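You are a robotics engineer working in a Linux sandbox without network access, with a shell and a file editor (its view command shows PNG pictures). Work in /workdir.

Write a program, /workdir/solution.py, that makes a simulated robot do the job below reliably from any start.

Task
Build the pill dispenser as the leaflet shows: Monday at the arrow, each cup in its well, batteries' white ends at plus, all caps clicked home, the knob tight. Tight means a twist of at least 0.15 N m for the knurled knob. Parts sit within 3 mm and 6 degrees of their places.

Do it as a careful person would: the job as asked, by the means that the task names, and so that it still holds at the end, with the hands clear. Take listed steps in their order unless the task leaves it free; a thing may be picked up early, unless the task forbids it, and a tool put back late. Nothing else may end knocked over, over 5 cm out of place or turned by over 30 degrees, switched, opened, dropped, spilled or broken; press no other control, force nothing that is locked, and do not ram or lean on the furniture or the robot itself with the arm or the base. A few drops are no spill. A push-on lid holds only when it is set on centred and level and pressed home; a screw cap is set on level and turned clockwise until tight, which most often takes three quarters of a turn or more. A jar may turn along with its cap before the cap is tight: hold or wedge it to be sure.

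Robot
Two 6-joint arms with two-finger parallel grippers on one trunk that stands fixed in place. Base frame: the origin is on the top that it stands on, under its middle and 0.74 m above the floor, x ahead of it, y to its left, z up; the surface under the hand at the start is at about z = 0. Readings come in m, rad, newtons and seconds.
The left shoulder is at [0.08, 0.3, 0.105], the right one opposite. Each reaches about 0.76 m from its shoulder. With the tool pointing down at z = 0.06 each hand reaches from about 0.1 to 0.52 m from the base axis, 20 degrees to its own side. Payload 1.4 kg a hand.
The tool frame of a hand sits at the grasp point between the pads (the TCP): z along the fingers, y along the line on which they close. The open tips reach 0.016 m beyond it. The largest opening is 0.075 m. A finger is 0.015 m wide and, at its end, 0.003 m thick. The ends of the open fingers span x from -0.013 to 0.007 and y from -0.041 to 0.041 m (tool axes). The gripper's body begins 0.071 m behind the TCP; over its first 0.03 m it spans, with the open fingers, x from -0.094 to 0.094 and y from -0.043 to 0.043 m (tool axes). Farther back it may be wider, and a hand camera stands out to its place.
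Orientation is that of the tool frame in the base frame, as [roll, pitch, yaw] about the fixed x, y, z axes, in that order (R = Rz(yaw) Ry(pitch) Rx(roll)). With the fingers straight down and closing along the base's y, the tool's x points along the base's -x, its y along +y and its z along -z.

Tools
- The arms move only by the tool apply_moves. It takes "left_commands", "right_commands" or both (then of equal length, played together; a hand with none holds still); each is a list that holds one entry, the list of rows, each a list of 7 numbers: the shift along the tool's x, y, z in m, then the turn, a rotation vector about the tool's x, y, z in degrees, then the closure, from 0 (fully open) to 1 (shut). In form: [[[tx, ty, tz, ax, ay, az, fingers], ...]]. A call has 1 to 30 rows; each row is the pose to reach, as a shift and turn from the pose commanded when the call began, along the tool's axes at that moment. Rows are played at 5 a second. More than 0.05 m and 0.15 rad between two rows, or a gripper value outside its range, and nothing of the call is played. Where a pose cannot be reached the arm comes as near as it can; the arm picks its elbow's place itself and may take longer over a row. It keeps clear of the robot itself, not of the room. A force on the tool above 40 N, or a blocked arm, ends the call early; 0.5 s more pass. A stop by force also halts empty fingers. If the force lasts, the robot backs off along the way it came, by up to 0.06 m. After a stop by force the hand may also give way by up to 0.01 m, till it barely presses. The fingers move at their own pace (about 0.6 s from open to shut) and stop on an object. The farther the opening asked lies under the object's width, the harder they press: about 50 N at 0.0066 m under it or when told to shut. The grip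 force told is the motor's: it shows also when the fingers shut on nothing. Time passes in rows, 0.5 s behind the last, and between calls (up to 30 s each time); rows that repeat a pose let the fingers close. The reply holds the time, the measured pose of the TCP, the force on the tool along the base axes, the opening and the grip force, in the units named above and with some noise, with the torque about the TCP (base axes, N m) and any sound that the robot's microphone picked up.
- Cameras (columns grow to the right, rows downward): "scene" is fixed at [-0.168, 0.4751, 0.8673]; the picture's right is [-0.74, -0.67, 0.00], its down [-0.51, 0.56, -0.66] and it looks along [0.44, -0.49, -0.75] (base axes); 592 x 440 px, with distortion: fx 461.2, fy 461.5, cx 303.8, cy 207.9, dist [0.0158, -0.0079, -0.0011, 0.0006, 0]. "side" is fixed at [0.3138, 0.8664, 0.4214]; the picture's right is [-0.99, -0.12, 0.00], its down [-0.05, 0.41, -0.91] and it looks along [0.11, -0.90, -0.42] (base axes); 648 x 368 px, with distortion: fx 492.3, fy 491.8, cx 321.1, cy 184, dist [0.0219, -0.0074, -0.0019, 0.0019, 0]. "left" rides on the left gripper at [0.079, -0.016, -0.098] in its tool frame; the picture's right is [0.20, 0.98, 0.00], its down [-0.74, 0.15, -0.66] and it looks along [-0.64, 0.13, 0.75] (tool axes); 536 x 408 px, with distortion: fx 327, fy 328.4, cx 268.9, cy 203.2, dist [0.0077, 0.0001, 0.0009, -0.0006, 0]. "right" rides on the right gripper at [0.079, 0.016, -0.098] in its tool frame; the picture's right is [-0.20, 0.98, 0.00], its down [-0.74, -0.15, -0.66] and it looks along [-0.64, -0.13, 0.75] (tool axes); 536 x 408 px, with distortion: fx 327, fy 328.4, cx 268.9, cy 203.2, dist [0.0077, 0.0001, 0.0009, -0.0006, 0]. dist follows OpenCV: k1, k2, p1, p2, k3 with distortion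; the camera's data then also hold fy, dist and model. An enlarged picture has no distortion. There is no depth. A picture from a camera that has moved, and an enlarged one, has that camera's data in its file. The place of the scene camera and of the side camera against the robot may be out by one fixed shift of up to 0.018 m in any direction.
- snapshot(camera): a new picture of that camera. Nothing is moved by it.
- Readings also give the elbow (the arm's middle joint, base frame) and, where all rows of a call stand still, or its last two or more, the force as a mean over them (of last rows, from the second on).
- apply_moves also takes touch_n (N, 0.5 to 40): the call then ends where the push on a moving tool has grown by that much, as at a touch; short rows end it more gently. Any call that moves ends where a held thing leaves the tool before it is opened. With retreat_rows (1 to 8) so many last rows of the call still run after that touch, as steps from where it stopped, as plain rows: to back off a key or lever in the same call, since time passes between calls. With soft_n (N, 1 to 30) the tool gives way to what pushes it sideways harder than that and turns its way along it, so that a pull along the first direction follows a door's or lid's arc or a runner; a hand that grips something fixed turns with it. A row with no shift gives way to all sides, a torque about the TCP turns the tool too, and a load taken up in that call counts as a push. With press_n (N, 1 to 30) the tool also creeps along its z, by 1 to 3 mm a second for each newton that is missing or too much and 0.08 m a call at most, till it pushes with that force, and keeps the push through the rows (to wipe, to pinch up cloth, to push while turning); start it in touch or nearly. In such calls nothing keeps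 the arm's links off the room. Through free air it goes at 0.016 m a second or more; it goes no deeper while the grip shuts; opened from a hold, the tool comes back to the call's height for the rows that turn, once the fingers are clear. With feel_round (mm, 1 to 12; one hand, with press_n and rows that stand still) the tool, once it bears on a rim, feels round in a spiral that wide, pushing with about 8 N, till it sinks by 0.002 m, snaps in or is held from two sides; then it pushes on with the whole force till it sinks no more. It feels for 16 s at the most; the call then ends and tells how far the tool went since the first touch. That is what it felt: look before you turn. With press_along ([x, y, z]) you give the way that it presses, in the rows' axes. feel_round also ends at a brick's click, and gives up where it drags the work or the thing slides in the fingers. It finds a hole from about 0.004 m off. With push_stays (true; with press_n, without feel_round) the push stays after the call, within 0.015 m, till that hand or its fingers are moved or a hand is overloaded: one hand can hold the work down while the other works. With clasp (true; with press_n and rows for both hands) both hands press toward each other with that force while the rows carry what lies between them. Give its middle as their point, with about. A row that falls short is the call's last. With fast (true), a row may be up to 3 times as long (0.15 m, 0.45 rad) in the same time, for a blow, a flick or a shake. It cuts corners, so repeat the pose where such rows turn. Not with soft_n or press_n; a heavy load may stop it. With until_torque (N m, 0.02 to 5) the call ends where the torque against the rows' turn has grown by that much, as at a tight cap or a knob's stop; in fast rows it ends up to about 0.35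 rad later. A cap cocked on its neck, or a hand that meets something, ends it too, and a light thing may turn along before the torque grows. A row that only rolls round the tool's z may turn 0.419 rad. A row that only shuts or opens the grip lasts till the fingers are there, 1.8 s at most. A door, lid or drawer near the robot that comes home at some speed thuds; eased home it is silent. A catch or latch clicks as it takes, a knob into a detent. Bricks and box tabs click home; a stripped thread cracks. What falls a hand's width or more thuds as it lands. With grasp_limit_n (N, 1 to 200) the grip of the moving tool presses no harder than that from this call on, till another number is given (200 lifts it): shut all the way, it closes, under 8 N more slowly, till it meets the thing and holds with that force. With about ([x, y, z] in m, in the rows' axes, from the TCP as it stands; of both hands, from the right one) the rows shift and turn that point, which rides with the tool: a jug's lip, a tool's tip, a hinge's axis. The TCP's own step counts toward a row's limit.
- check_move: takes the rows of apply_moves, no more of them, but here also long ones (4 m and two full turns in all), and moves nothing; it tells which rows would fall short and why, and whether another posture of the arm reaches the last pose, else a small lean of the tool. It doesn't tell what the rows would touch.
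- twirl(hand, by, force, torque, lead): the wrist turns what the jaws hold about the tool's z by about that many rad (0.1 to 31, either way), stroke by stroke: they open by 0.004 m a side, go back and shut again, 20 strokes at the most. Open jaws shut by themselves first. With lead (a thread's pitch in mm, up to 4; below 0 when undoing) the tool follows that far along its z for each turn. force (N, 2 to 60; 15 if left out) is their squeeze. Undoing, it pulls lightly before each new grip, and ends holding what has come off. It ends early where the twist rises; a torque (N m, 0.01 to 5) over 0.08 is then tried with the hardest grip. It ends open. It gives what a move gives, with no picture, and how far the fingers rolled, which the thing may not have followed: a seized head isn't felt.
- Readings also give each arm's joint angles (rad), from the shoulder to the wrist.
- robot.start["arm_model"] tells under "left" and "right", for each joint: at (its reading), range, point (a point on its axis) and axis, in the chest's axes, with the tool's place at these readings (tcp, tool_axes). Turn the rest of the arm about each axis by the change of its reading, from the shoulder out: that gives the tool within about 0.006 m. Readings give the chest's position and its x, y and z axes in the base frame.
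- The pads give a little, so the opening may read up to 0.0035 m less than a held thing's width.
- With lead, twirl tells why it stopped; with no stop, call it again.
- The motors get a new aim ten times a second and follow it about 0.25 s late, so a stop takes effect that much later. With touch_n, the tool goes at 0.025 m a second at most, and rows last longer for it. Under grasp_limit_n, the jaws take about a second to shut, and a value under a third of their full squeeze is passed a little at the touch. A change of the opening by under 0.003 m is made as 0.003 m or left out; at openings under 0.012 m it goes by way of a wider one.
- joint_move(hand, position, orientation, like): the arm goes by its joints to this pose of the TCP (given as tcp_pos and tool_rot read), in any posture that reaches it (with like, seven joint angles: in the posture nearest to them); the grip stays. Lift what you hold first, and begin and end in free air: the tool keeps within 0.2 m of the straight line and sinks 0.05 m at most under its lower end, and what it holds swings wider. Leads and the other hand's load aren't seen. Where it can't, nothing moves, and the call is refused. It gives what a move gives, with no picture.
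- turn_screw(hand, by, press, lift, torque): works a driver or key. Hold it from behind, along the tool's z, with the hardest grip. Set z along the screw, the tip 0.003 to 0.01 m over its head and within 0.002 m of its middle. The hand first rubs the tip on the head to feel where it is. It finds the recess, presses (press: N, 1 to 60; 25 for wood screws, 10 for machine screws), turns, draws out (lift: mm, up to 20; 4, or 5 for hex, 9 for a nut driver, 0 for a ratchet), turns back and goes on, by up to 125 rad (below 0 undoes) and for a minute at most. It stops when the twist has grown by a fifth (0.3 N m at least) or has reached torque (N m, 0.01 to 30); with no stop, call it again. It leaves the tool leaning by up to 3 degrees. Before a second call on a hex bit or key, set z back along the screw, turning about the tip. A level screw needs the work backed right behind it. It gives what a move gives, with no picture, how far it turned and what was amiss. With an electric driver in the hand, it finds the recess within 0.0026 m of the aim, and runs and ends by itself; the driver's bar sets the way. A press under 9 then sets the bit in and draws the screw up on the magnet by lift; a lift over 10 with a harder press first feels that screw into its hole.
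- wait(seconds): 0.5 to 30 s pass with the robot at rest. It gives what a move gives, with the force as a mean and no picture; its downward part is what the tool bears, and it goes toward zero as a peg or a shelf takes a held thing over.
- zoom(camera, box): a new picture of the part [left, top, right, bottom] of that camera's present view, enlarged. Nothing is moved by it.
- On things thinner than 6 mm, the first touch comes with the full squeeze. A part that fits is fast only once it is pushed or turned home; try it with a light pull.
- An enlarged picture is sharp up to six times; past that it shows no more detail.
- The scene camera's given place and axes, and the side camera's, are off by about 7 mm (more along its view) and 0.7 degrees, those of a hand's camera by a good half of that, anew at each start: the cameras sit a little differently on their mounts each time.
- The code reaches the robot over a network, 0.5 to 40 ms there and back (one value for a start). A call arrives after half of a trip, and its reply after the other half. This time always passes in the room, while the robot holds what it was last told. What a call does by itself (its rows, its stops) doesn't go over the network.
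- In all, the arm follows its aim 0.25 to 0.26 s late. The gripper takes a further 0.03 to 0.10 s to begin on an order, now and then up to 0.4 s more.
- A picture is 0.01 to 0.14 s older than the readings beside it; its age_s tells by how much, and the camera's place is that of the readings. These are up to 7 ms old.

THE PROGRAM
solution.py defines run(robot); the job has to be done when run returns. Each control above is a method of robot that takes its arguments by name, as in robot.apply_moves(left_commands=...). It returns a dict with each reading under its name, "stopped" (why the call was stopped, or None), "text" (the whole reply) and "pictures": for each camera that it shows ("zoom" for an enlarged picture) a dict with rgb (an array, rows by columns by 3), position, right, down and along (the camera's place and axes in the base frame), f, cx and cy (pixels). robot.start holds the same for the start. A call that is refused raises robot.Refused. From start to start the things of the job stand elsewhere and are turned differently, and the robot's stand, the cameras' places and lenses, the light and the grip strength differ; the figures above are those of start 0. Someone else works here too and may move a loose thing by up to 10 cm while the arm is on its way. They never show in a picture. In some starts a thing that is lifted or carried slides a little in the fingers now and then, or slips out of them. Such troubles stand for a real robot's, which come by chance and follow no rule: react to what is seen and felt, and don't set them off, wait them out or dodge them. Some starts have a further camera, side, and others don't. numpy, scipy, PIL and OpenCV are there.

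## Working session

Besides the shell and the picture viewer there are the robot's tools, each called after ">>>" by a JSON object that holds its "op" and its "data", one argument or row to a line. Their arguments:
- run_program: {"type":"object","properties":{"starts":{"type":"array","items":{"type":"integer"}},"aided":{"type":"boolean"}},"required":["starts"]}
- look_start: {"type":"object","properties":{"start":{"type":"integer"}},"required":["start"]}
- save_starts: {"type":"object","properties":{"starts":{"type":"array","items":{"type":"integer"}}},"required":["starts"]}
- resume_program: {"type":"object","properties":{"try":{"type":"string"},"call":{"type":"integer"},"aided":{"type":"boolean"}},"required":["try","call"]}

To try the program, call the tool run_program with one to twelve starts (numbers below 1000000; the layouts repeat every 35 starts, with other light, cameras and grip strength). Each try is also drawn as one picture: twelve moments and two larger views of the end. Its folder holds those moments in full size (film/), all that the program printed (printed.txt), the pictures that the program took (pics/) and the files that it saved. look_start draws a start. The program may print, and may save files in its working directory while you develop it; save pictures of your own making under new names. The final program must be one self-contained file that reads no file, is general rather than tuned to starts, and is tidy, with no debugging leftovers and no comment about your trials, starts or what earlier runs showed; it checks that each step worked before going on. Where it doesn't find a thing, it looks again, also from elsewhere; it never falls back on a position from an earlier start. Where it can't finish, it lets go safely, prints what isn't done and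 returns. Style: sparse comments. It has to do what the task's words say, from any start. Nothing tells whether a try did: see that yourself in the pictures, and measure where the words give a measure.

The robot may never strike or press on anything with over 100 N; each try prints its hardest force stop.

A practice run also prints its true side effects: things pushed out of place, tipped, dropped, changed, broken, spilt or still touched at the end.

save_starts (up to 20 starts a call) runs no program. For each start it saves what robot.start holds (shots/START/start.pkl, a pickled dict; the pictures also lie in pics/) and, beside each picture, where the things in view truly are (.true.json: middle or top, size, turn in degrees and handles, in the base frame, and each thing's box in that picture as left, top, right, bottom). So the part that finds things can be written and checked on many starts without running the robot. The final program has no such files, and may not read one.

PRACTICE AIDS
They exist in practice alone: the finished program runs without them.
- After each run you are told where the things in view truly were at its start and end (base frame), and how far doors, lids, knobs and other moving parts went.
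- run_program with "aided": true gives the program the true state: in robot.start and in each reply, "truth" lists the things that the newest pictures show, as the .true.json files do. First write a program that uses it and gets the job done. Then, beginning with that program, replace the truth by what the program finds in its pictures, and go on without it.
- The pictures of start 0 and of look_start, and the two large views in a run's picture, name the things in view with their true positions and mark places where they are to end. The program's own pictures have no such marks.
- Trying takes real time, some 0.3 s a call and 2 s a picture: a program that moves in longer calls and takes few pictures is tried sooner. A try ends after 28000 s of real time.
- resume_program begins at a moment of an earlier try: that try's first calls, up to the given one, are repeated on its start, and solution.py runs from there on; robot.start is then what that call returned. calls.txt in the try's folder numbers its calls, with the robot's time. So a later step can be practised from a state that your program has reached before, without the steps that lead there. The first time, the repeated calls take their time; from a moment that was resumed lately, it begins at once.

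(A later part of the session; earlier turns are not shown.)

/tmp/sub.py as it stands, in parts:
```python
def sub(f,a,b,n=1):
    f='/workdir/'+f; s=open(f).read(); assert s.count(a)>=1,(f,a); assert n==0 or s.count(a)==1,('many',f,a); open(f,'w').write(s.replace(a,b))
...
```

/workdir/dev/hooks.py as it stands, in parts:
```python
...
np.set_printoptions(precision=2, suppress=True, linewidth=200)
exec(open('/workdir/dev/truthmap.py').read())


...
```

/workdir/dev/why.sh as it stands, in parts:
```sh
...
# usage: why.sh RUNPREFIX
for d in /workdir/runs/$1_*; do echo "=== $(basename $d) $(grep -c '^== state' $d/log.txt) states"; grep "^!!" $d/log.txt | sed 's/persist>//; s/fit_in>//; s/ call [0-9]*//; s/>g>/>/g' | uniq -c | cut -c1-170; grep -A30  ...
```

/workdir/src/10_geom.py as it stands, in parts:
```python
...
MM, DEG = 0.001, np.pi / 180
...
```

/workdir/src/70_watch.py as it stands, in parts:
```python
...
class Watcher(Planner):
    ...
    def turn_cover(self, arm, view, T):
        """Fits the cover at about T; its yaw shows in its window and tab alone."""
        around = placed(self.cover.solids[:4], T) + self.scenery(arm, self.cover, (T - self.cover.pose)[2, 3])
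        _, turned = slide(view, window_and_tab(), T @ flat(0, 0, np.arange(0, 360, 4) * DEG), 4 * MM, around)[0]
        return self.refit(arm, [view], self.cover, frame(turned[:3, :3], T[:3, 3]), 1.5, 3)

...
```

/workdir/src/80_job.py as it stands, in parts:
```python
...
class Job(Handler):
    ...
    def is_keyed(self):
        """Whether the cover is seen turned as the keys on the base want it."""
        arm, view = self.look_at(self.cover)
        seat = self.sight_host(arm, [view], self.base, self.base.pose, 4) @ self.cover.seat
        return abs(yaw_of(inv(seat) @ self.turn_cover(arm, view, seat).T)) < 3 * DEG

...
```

```bash
cd /workdir; for f in runs/037_*/log.txt; do echo "=== $f"; grep -E "INJECT|turn_cover|is_keyed|^!!|^## (swing|knob|makeshift|cover)|bore|rolled|knob fetched|GAVE|Traceback|^END|put down|took: gap 3" $f | sed 's/persist>//; s/ real.*//' | cut -c1-150; done
```

```text
=== runs/037_start70/log.txt
  262 turn_cover 0.65 [ -0.0   0.0   0.0 |  0.4  0.7  49.7] TRUE [ 99.5 -380.8 -28.0 |  0.0  0.0  -7.0]
## cover right tilt 20 shunned 0 final True call 264 t 240
INJECT twist
  363 turn_cover 0.51 [ -0.0  -0.2  -0.0 | -0.1  0.1 -20.0] TRUE [  0.1  -0.2   0.0 |  0.0  0.0 -20.0]
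  is_keyed False
!! Trouble("the cover's tab is not between its keys") fit_in call 363
  370 turn_cover 0.48 [  0.0   0.0   0.0 |  0.0 -0.0  -7.7] TRUE [  0.1  -0.2   0.0 |  0.0  0.0 -20.0]
## cover right tilt 20 shunned 1 final True call 375 t 309
  487 turn_cover 0.52 [  0.1   0.0   0.0 | -0.1  0.0   0.6] TRUE [  0.5   0.0   0.0 |  0.0  0.0   0.0]
  is_keyed True
## knob left tilt 36 shunned 0 final True call 492 t 368
  bore False
!! Trouble('the knob lies upside down') fit_in>set_in>fetch>grasp call 496
## makeshift knob left [ -2.3   0.0  21.4 |  0.0 -12.0   0.0] yaw 0 (np.float64(0.045), 0.034) shunned 1 call 497
  bore False
  bore False
  took: gap 32.8 grip vs plan [  0.3  -0.1   1.5 |  0.0  0.1   0.0]
  put down at [0.37 0.15] call 557
## swing left yaw -110 call 559
  bore False
  bore False
  took: gap 33.0 grip vs plan [ -1.5  -0.3   1.6 |  0.2 -0.0  -0.0]
  rolled over, call 631
## knob right tilt 28 shunned 0 final True call 636 t 443
  bore True
!! Trouble('the knob lies upside down') fit_in>set_in>fetch>grasp call 640
## swing left yaw -110 call 645
  bore True
  bore True
  took: gap 31.1 grip vs plan [ -0.7  -0.0   2.0 |  0.2 -0.1   0.1]
  rolled over, call 707
## knob right tilt 28 shunned 1 final True call 712 t 498
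  bore False
  bore False
  took: gap 33.0 grip vs plan [  0.1  -0.2  -0.2 |  0.0 -0.1   0.0]
knob fetched
  put down at [0.39 0.1 ] call 774
END
=== runs/037_start74/log.txt
  234 turn_cover 0.57 [ -0.0  -0.0   0.0 | -0.0 -0.0   0.0] TRUE [156.8 -387.7 -28.0 | -0.0 -0.0 -119.0]
## cover right tilt 36 shunned 0 final True call 236 t 199
  333 turn_cover 0.48 [ -0.1  -0.2   0.1 | -0.1  0.1  -3.1] TRUE [  0.5  -1.1   0.0 |  0.0  0.0  -1.0]
  is_keyed False
!! Trouble("the cover's tab is not between its keys") fit_in call 333
  340 turn_cover 0.47 [  0.0   0.1   0.0 |  0.1 -0.0   0.1] TRUE [  0.5  -1.1   0.0 |  0.0  0.0  -1.0]
## cover left tilt 20 shunned 0 final True call 342 t 265
  440 turn_cover 0.51 [  0.0  -0.2   0.0 | -0.1  0.1  -2.6] TRUE [  0.5  -1.0   0.0 |  0.0  0.0   0.0]
  is_keyed True
## knob left tilt 28 shunned 0 final True call 445 t 323
  bore False
!! Trouble('the knob lies upside down') fit_in>set_in>fetch>grasp call 449
## makeshift knob left [ -4.2  -0.7  21.3 |  3.7 -22.6   0.0] yaw 38 (np.float64(0.045), 0.034) shunned 1 call 450
  bore False
  bore False
  took: gap 34.3 grip vs plan [  2.0  -1.5   2.8 | 10.0  0.2  -3.9]
  put down at [0.42 0.38] call 508
## swing left yaw 100 call 510
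  bore False
  bore False
  took: gap 32.6 grip vs plan [  0.9   0.2  -0.1 |  0.0  0.1   0.0]
  rolled over, call 578
## knob left tilt 12 shunned 1 final True call 580 t 392
  bore True
!! Trouble('the knob lies upside down') fit_in>set_in>fetch>grasp call 584
## swing left yaw 100 call 586
  bore False
  bore False
  took: gap 30.7 grip vs plan [  2.2   0.0   3.7 | -0.1  0.3  -0.2]
  rolled over, call 654
## knob left tilt 12 shunned 2 final True call 656 t 434
  bore False
  bore False
  took: gap 33.1 grip vs plan [ -1.6  -0.0  -1.9 |  0.1 -0.4   0.2]
knob fetched
  put down at [0.42 0.3 ] call 718
END
=== runs/037_start75/log.txt
  331 turn_cover 0.60 [ -0.0   0.0   0.0 | -0.0  0.0  -0.0] TRUE [ 42.2 -370.6 -28.0 |  0.0  0.0 174.0]
## cover right tilt -20 shunned 0 final True call 333 t 380
INJECT twist
  428 turn_cover 0.52 [  0.1  -0.2  -0.1 | -0.0 -0.0  22.8] TRUE [  0.9  -0.1   0.0 |  0.0  0.0  23.0]
  is_keyed False
!! Trouble("the cover's tab is not between its keys") fit_in call 428
  432 turn_cover 0.42 [  0.0  -0.0   0.0 | -0.2  0.1  23.7] TRUE [  0.9  -0.1   0.0 |  0.0  0.0  23.0]
## cover right tilt 12 shunned 1 final True call 434 t 441
  531 turn_cover 0.47 [  0.1  -0.2  -0.1 | -0.1 -0.0  -1.1] TRUE [  0.7   0.3   0.0 |  0.0  0.0  -1.0]
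  is_keyed True
## knob left tilt 12 shunned 0 final False call 536 t 499
  bore False
!! Trouble('the knob lies upside down') fit_in>set_in>fetch>grasp call 540
## makeshift knob left [ -2.0   1.1  21.4 | -6.0 -10.4   0.0] yaw -30 (np.float64(0.045), 0.034) shunned 1 call 541
  bore False
  bore False
  took: gap 32.7 grip vs plan [ -1.6  -0.3   0.2 | -0.0 -0.3  -0.0]
  put down at [0.39 0.13] call 599
## swing left yaw 60 call 601
  bore False
  bore False
  took: gap 32.7 grip vs plan [  1.5  -0.7  -3.5 |  0.1  0.1   0.1]
  rolled over, call 675
## knob right tilt 28 shunned 0 final True call 680 t 580
  bore True
!! Trouble('the knob lies upside down') fit_in>set_in>fetch>grasp call 684
## swing left yaw 60 call 689
  bore True
  bore True
  took: gap 30.9 grip vs plan [  2.0   0.0  -0.4 | -0.2 -0.0  -0.0]
  rolled over, call 755
## knob right tilt 28 shunned 1 final True call 760 t 639
  bore False
  bore False
  took: gap 32.7 grip vs plan [  0.3   0.7   0.9 | -0.1  0.2   0.1]
knob fetched
  put down at [0.39 0.  ] call 822
END
=== runs/037_start76/log.txt
  270 turn_cover 0.64 [ -0.0  -0.0   0.0 | -0.0  0.0  -0.0] TRUE [141.1 -319.0 -28.0 | -0.0 -0.0 -159.0]
## cover right tilt 28 shunned 0 final True call 272 t 277
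INJECT twist
  372 turn_cover 0.53 [  0.1   0.1  -0.0 | -0.1  0.0 -19.9] TRUE [  1.1  -0.0   0.0 |  0.0  0.0 -20.0]
  is_keyed False
!! Trouble("the cover's tab is not between its keys") fit_in call 372
  376 turn_cover 0.43 [ -0.3  -0.1   0.3 |  1.0  0.5 -26.9] TRUE [  1.1  -0.0   0.0 |  0.0  0.0 -20.0]
## cover right tilt 20 shunned 1 final True call 381 t 346
  478 turn_cover 0.38 [ -0.3  -0.0   0.1 | -0.1  0.2  -3.7] TRUE [ -0.5   0.2   0.0 |  0.0  0.0   0.0]
  is_keyed False
!! Trouble("the cover's tab is not between its keys") fit_in call 478
  482 turn_cover 0.38 [  0.3  -0.1  -0.1 | -0.0 -0.2  -0.0] TRUE [ -0.5   0.2   0.0 |  0.0  0.0   0.0]
## cover right tilt 20 shunned 2 final True call 484 t 399
  578 turn_cover 0.48 [  0.0  -0.2   0.0 | -0.1 -0.0  -0.5] TRUE [  0.5  -0.9   0.0 |  0.0  0.0  -1.0]
  is_keyed True
## knob left tilt 28 shunned 0 final True call 580 t 453
  bore False
!! Trouble('the knob lies upside down') fit_in>set_in>fetch>grasp call 584
## makeshift knob left [ -1.1   0.0  21.3 |  0.0 -6.0   0.0] yaw 0 (np.float64(0.045), 0.034) shunned 1 call 585
  bore False
  bore False
  took: gap 33.0 grip vs plan [  0.5  -0.5   0.9 |  0.0  0.0   0.0]
  put down at [0.37 0.23] call 645
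## swing left yaw 70 call 647
  bore False
  bore False
  took: gap 33.1 grip vs plan [  3.2  -1.2   0.3 | -0.1 -0.1   0.1]
  rolled over, call 713
## knob left tilt 28 shunned 1 final True call 715 t 524
  bore True
!! Trouble('the knob lies upside down') fit_in>set_in>fetch>grasp call 719
## swing left yaw 70 call 721
  bore True
  bore True
  took: gap 30.9 grip vs plan [  2.5  -0.5  -0.5 | -0.1 -0.0   0.0]
  rolled over, call 785
## knob left tilt 28 shunned 2 final True call 787 t 570
  bore False
  bore False
  took: gap 32.7 grip vs plan [  2.2  -0.3  -0.1 | -0.1  0.1   0.2]
knob fetched
  put down at [0.39 0.1 ] call 853
END
=== runs/037_start83/log.txt
  270 turn_cover 0.61 [  0.0   0.0   0.0 | -0.0  0.0  -0.0] TRUE [ 92.9 -376.9 -28.0 |  0.0  0.0 141.0]
## cover right tilt 12 shunned 0 final False call 272 t 288
  put down at [ 0.39 -0.37] call 332
  336 turn_cover 0.61 [  0.0   0.0   0.0 |  0.0  0.0   0.0] TRUE [ -4.2 -293.0 -28.0 | -0.0 -0.0 -130.0]
## cover right tilt 20 shunned 0 final True call 338 t 327
  430 turn_cover 0.52 [ -0.3  -0.1   0.1 | -0.1  0.2   0.3] TRUE [ -0.5   0.0   0.0 |  0.0  0.0   0.0]
  is_keyed True
## knob left tilt 28 shunned 0 final True call 432 t 384
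  bore False
!! Trouble('the knob lies upside down') fit_in>set_in>fetch>grasp call 436
## makeshift knob left [ -2.3   0.0  21.4 |  0.0 -12.0   0.0] yaw 0 (np.float64(0.045), 0.034) shunned 1 call 437
  bore False
  bore False
  took: gap 33.0 grip vs plan [ -0.0  -0.6  -0.3 | -0.0 -0.1  -0.3]
  put down at [0.34 0.18] call 501
## swing left yaw 60 call 503
  bore False
  bore False
  took: gap 33.0 grip vs plan [  2.3  -0.9  -1.2 | -0.3 -0.4  -0.1]
  rolled over, call 571
## knob right tilt 28 shunned 0 final True call 576 t 463
  bore True
!! Trouble('the knob lies upside down') fit_in>set_in>fetch>grasp call 580
## swing left yaw 60 call 585
  bore True
  bore True
  took: gap 30.9 grip vs plan [  1.8  -2.6  -1.4 |  0.1 -0.2   0.2]
  rolled over, call 653
## knob right tilt 28 shunned 1 final True call 658 t 518
  bore False
  bore False
  took: gap 33.0 grip vs plan [  1.8   0.3   3.3 |  0.1  0.1   0.0]
knob fetched
  put down at [0.37 0.1 ] call 716
END
=== runs/037_start85/log.txt
  249 turn_cover 0.58 [  0.5  -0.3  -1.7 |  0.2  0.9  79.9] TRUE [143.4 -364.3 -28.0 |  0.0  0.0  96.0]
## cover right tilt 36 shunned 0 final False call 251 t 246
  put down at [ 0.32 -0.12] call 313
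  320 turn_cover 0.59 [ -0.0  -0.0  -0.0 |  0.0 -0.0   0.0] TRUE [-51.4 206.1 -28.0 |  0.0  0.0 103.0]
## cover right tilt 12 shunned 0 final True call 325 t 307
INJECT twist
  414 turn_cover 0.49 [  0.2  -0.0  -0.1 | -0.2 -0.0 -17.1] TRUE [  0.2   0.3   0.0 |  0.0  0.0 -17.0]
  is_keyed False
!! Trouble("the cover's tab is not between its keys") fit_in call 414
  418 turn_cover 0.45 [ -0.2  -0.1  -0.0 | -0.0  0.1  -5.1] TRUE [  0.2   0.3   0.0 |  0.0  0.0 -17.0]
## cover right tilt 12 shunned 1 final True call 420 t 362
  511 turn_cover 0.44 [ -0.2  -0.2   0.0 | -0.1  0.0  -2.9] TRUE [ -0.5  -0.8   0.0 |  0.0  0.0   0.0]
  is_keyed True
## knob right tilt 12 shunned 0 final True call 513 t 411
  bore False
!! Trouble('the knob lies upside down') fit_in>set_in>fetch>grasp call 517
## swing right yaw -30 call 519
  bore False
  bore False
  took: gap 33.2 grip vs plan [  3.2   0.4  -3.2 | -0.0  0.0  -0.0]
  rolled over, call 587
## knob right tilt 12 shunned 1 final True call 589 t 456
  bore True
!! Trouble('the knob lies upside down') fit_in>set_in>fetch>grasp call 593
## swing right yaw -30 call 595
  bore True
  bore True
  took: gap 31.5 grip vs plan [  1.4  -0.6  -1.7 | -0.0  0.1   0.1]
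  rolled over, call 657
## knob right tilt 12 shunned 2 final True call 659 t 497
  bore False
  bore False
  took: gap 32.5 grip vs plan [  0.9   0.8   1.9 | -0.0 -0.0  -0.1]
knob fetched
  put down at [ 0.37 -0.15] call 718
END
=== runs/037_start87/log.txt
  225 turn_cover 0.65 [  0.0   0.0   0.0 |  0.2  0.7  52.9] TRUE [ 66.1 -409.7 -28.0 |  0.0  0.0 -13.0]
## cover right tilt 28 shunned 0 final True call 227 t 214
INJECT twist
  325 turn_cover 0.49 [ -0.0   0.3  -0.2 |  0.3  0.1  18.2] TRUE [  1.0  -1.0   0.0 |  0.0  0.0  18.0]
  is_keyed False
!! Trouble("the cover's tab is not between its keys") fit_in call 325
  329 turn_cover 0.47 [  0.1   0.0  -0.2 |  0.4  0.0  30.7] TRUE [  1.0  -1.0   0.0 |  0.0  0.0  18.0]
## cover right tilt 20 shunned 1 final True call 334 t 286
  429 turn_cover 0.52 [ -0.0   0.2  -0.0 | -0.0  0.1   0.5] TRUE [ -0.4   0.2   0.0 |  0.0  0.0   1.0]
  is_keyed True
## knob left tilt 6 shunned 0 final False call 434 t 343
  bore False
!! Trouble('the knob lies upside down') fit_in>set_in>fetch>grasp call 438
## makeshift knob left [ -1.0   0.6  21.3 | -3.0 -5.2   0.0] yaw -30 (np.float64(0.045), 0.034) shunned 1 call 439
  bore False
  bore False
  took: gap 32.9 grip vs plan [ -0.7  -0.7  -1.1 | -0.0 -0.2  -0.0]
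  put down at [0.39 0.15] call 497
## swing left yaw 60 call 499
  bore False
  bore False
  took: gap 32.9 grip vs plan [  1.4  -1.0  -1.8 | -0.1 -0.1  -0.0]
  rolled over, call 571
## knob right tilt 28 shunned 0 final True call 576 t 420
  bore True
!! Trouble('the knob lies upside down') fit_in>set_in>fetch>grasp call 580
## swing left yaw 60 call 585
  bore True
  bore False
  took: gap 30.7 grip vs plan [ -0.9  -0.1   3.0 |  0.1  0.1   0.2]
  rolled over, call 651
## knob right tilt 28 shunned 1 final True call 656 t 478
  bore False
  bore False
  took: gap 32.9 grip vs plan [  1.1   0.6   1.7 | -0.3 -0.1   0.1]
knob fetched
  put down at [0.37 0.03] call 718
END
=== runs/037_start90/log.txt
  354 turn_cover 0.60 [ -0.0  -0.0  -0.0 | -0.0  0.0  -0.0] TRUE [165.8 -340.8 -28.0 |  0.0  0.0  56.0]
## cover right tilt 28 shunned 0 final True call 356 t 320
INJECT twist
  451 turn_cover 0.44 [ -0.3   0.1   0.1 | -0.0  0.1  22.8] TRUE [  0.1   0.7   0.0 |  0.0  0.0  23.0]
  is_keyed False
!! Trouble("the cover's tab is not between its keys") fit_in call 451
  458 turn_cover 0.48 [  0.1   0.1  -0.0 |  0.8  0.1  31.2] TRUE [  0.1   0.7   0.0 |  0.0  0.0  23.0]
## cover right tilt 20 shunned 1 final True call 463 t 393
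  560 turn_cover 0.41 [ -0.3   0.1   0.1 | -0.0  0.1   0.7] TRUE [ -0.5   0.3   0.0 |  0.0  0.0   1.0]
  is_keyed True
## knob left tilt 28 shunned 0 final True call 565 t 449
  bore False
!! Trouble('the knob lies upside down') fit_in>set_in>fetch>grasp call 569
## makeshift knob left [ -2.1  -0.8  21.4 |  4.1 -11.3   0.0] yaw 20 (np.float64(0.045), 0.034) shunned 1 call 570
  bore False
  bore False
  took: gap 32.7 grip vs plan [ -0.2  -0.1   0.1 | -0.0 -0.0  -0.0]
  put down at [0.37 0.25] call 630
## swing left yaw -100 call 632
  bore False
  bore False
  took: gap 32.7 grip vs plan [ -0.1  -0.2   0.3 |  0.0  0.2  -0.0]
  rolled over, call 700
## knob left tilt 28 shunned 1 final True call 702 t 521
  bore True
!! Trouble('the knob lies upside down') fit_in>set_in>fetch>grasp call 706
## swing left yaw -100 call 708
  bore True
  bore False
  took: gap 31.0 grip vs plan [  1.1   0.2   1.6 |  0.1  0.1  -0.1]
  rolled over, call 772
## knob left tilt 28 shunned 2 final True call 774 t 568
  bore False
  bore False
  took: gap 33.3 grip vs plan [ -0.7  -0.2   0.4 |  0.0  0.3   0.2]
knob fetched
  put down at [0.39 0.15] call 836
END
```

```bash
cd /workdir; python - <<'E'
exec(open('/workdir/dev/sub.py').read())
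sub('src/80_job.py','self.turn_cover(arm, view, seat).T)) < 3 * DEG','self.turn_cover(arm, view, seat).T)) < 6 * DEG')
sub('dev/hooks.py',"exec(open('/workdir/dev/truthmap.py').read())\n",'')
E
grep -n "open(" dev/truthmap.py dev/hooks.py dev/trace.py dev/x9.py | cut -c1-140; dev/build.sh truthmap hooks trace x9; python dev/mont.py v/m1.png 4 400 $(ls runs/037_start70/rel_*.jpg | tail -7) runs/037_start74/fit_333a_cover.jpg
```

```text
dev/hooks.py:23:LOG = open('log.txt', 'w')
dev/hooks.py:49:    pickle.dump(st, open('state_%s.pkl' % name, 'wb')); log('== state', name, 'call', job.robot.n, 't %.0f' % job.robot.last
dev/hooks.py:52:    st = pickle.load(open(path, 'rb')); job.bench = st['bench']; job.sightings, job.marks = st['sightings'], st['marks']; jo
dev/trace.py:26:    with open('fits.pkl', 'ab') as f:
```

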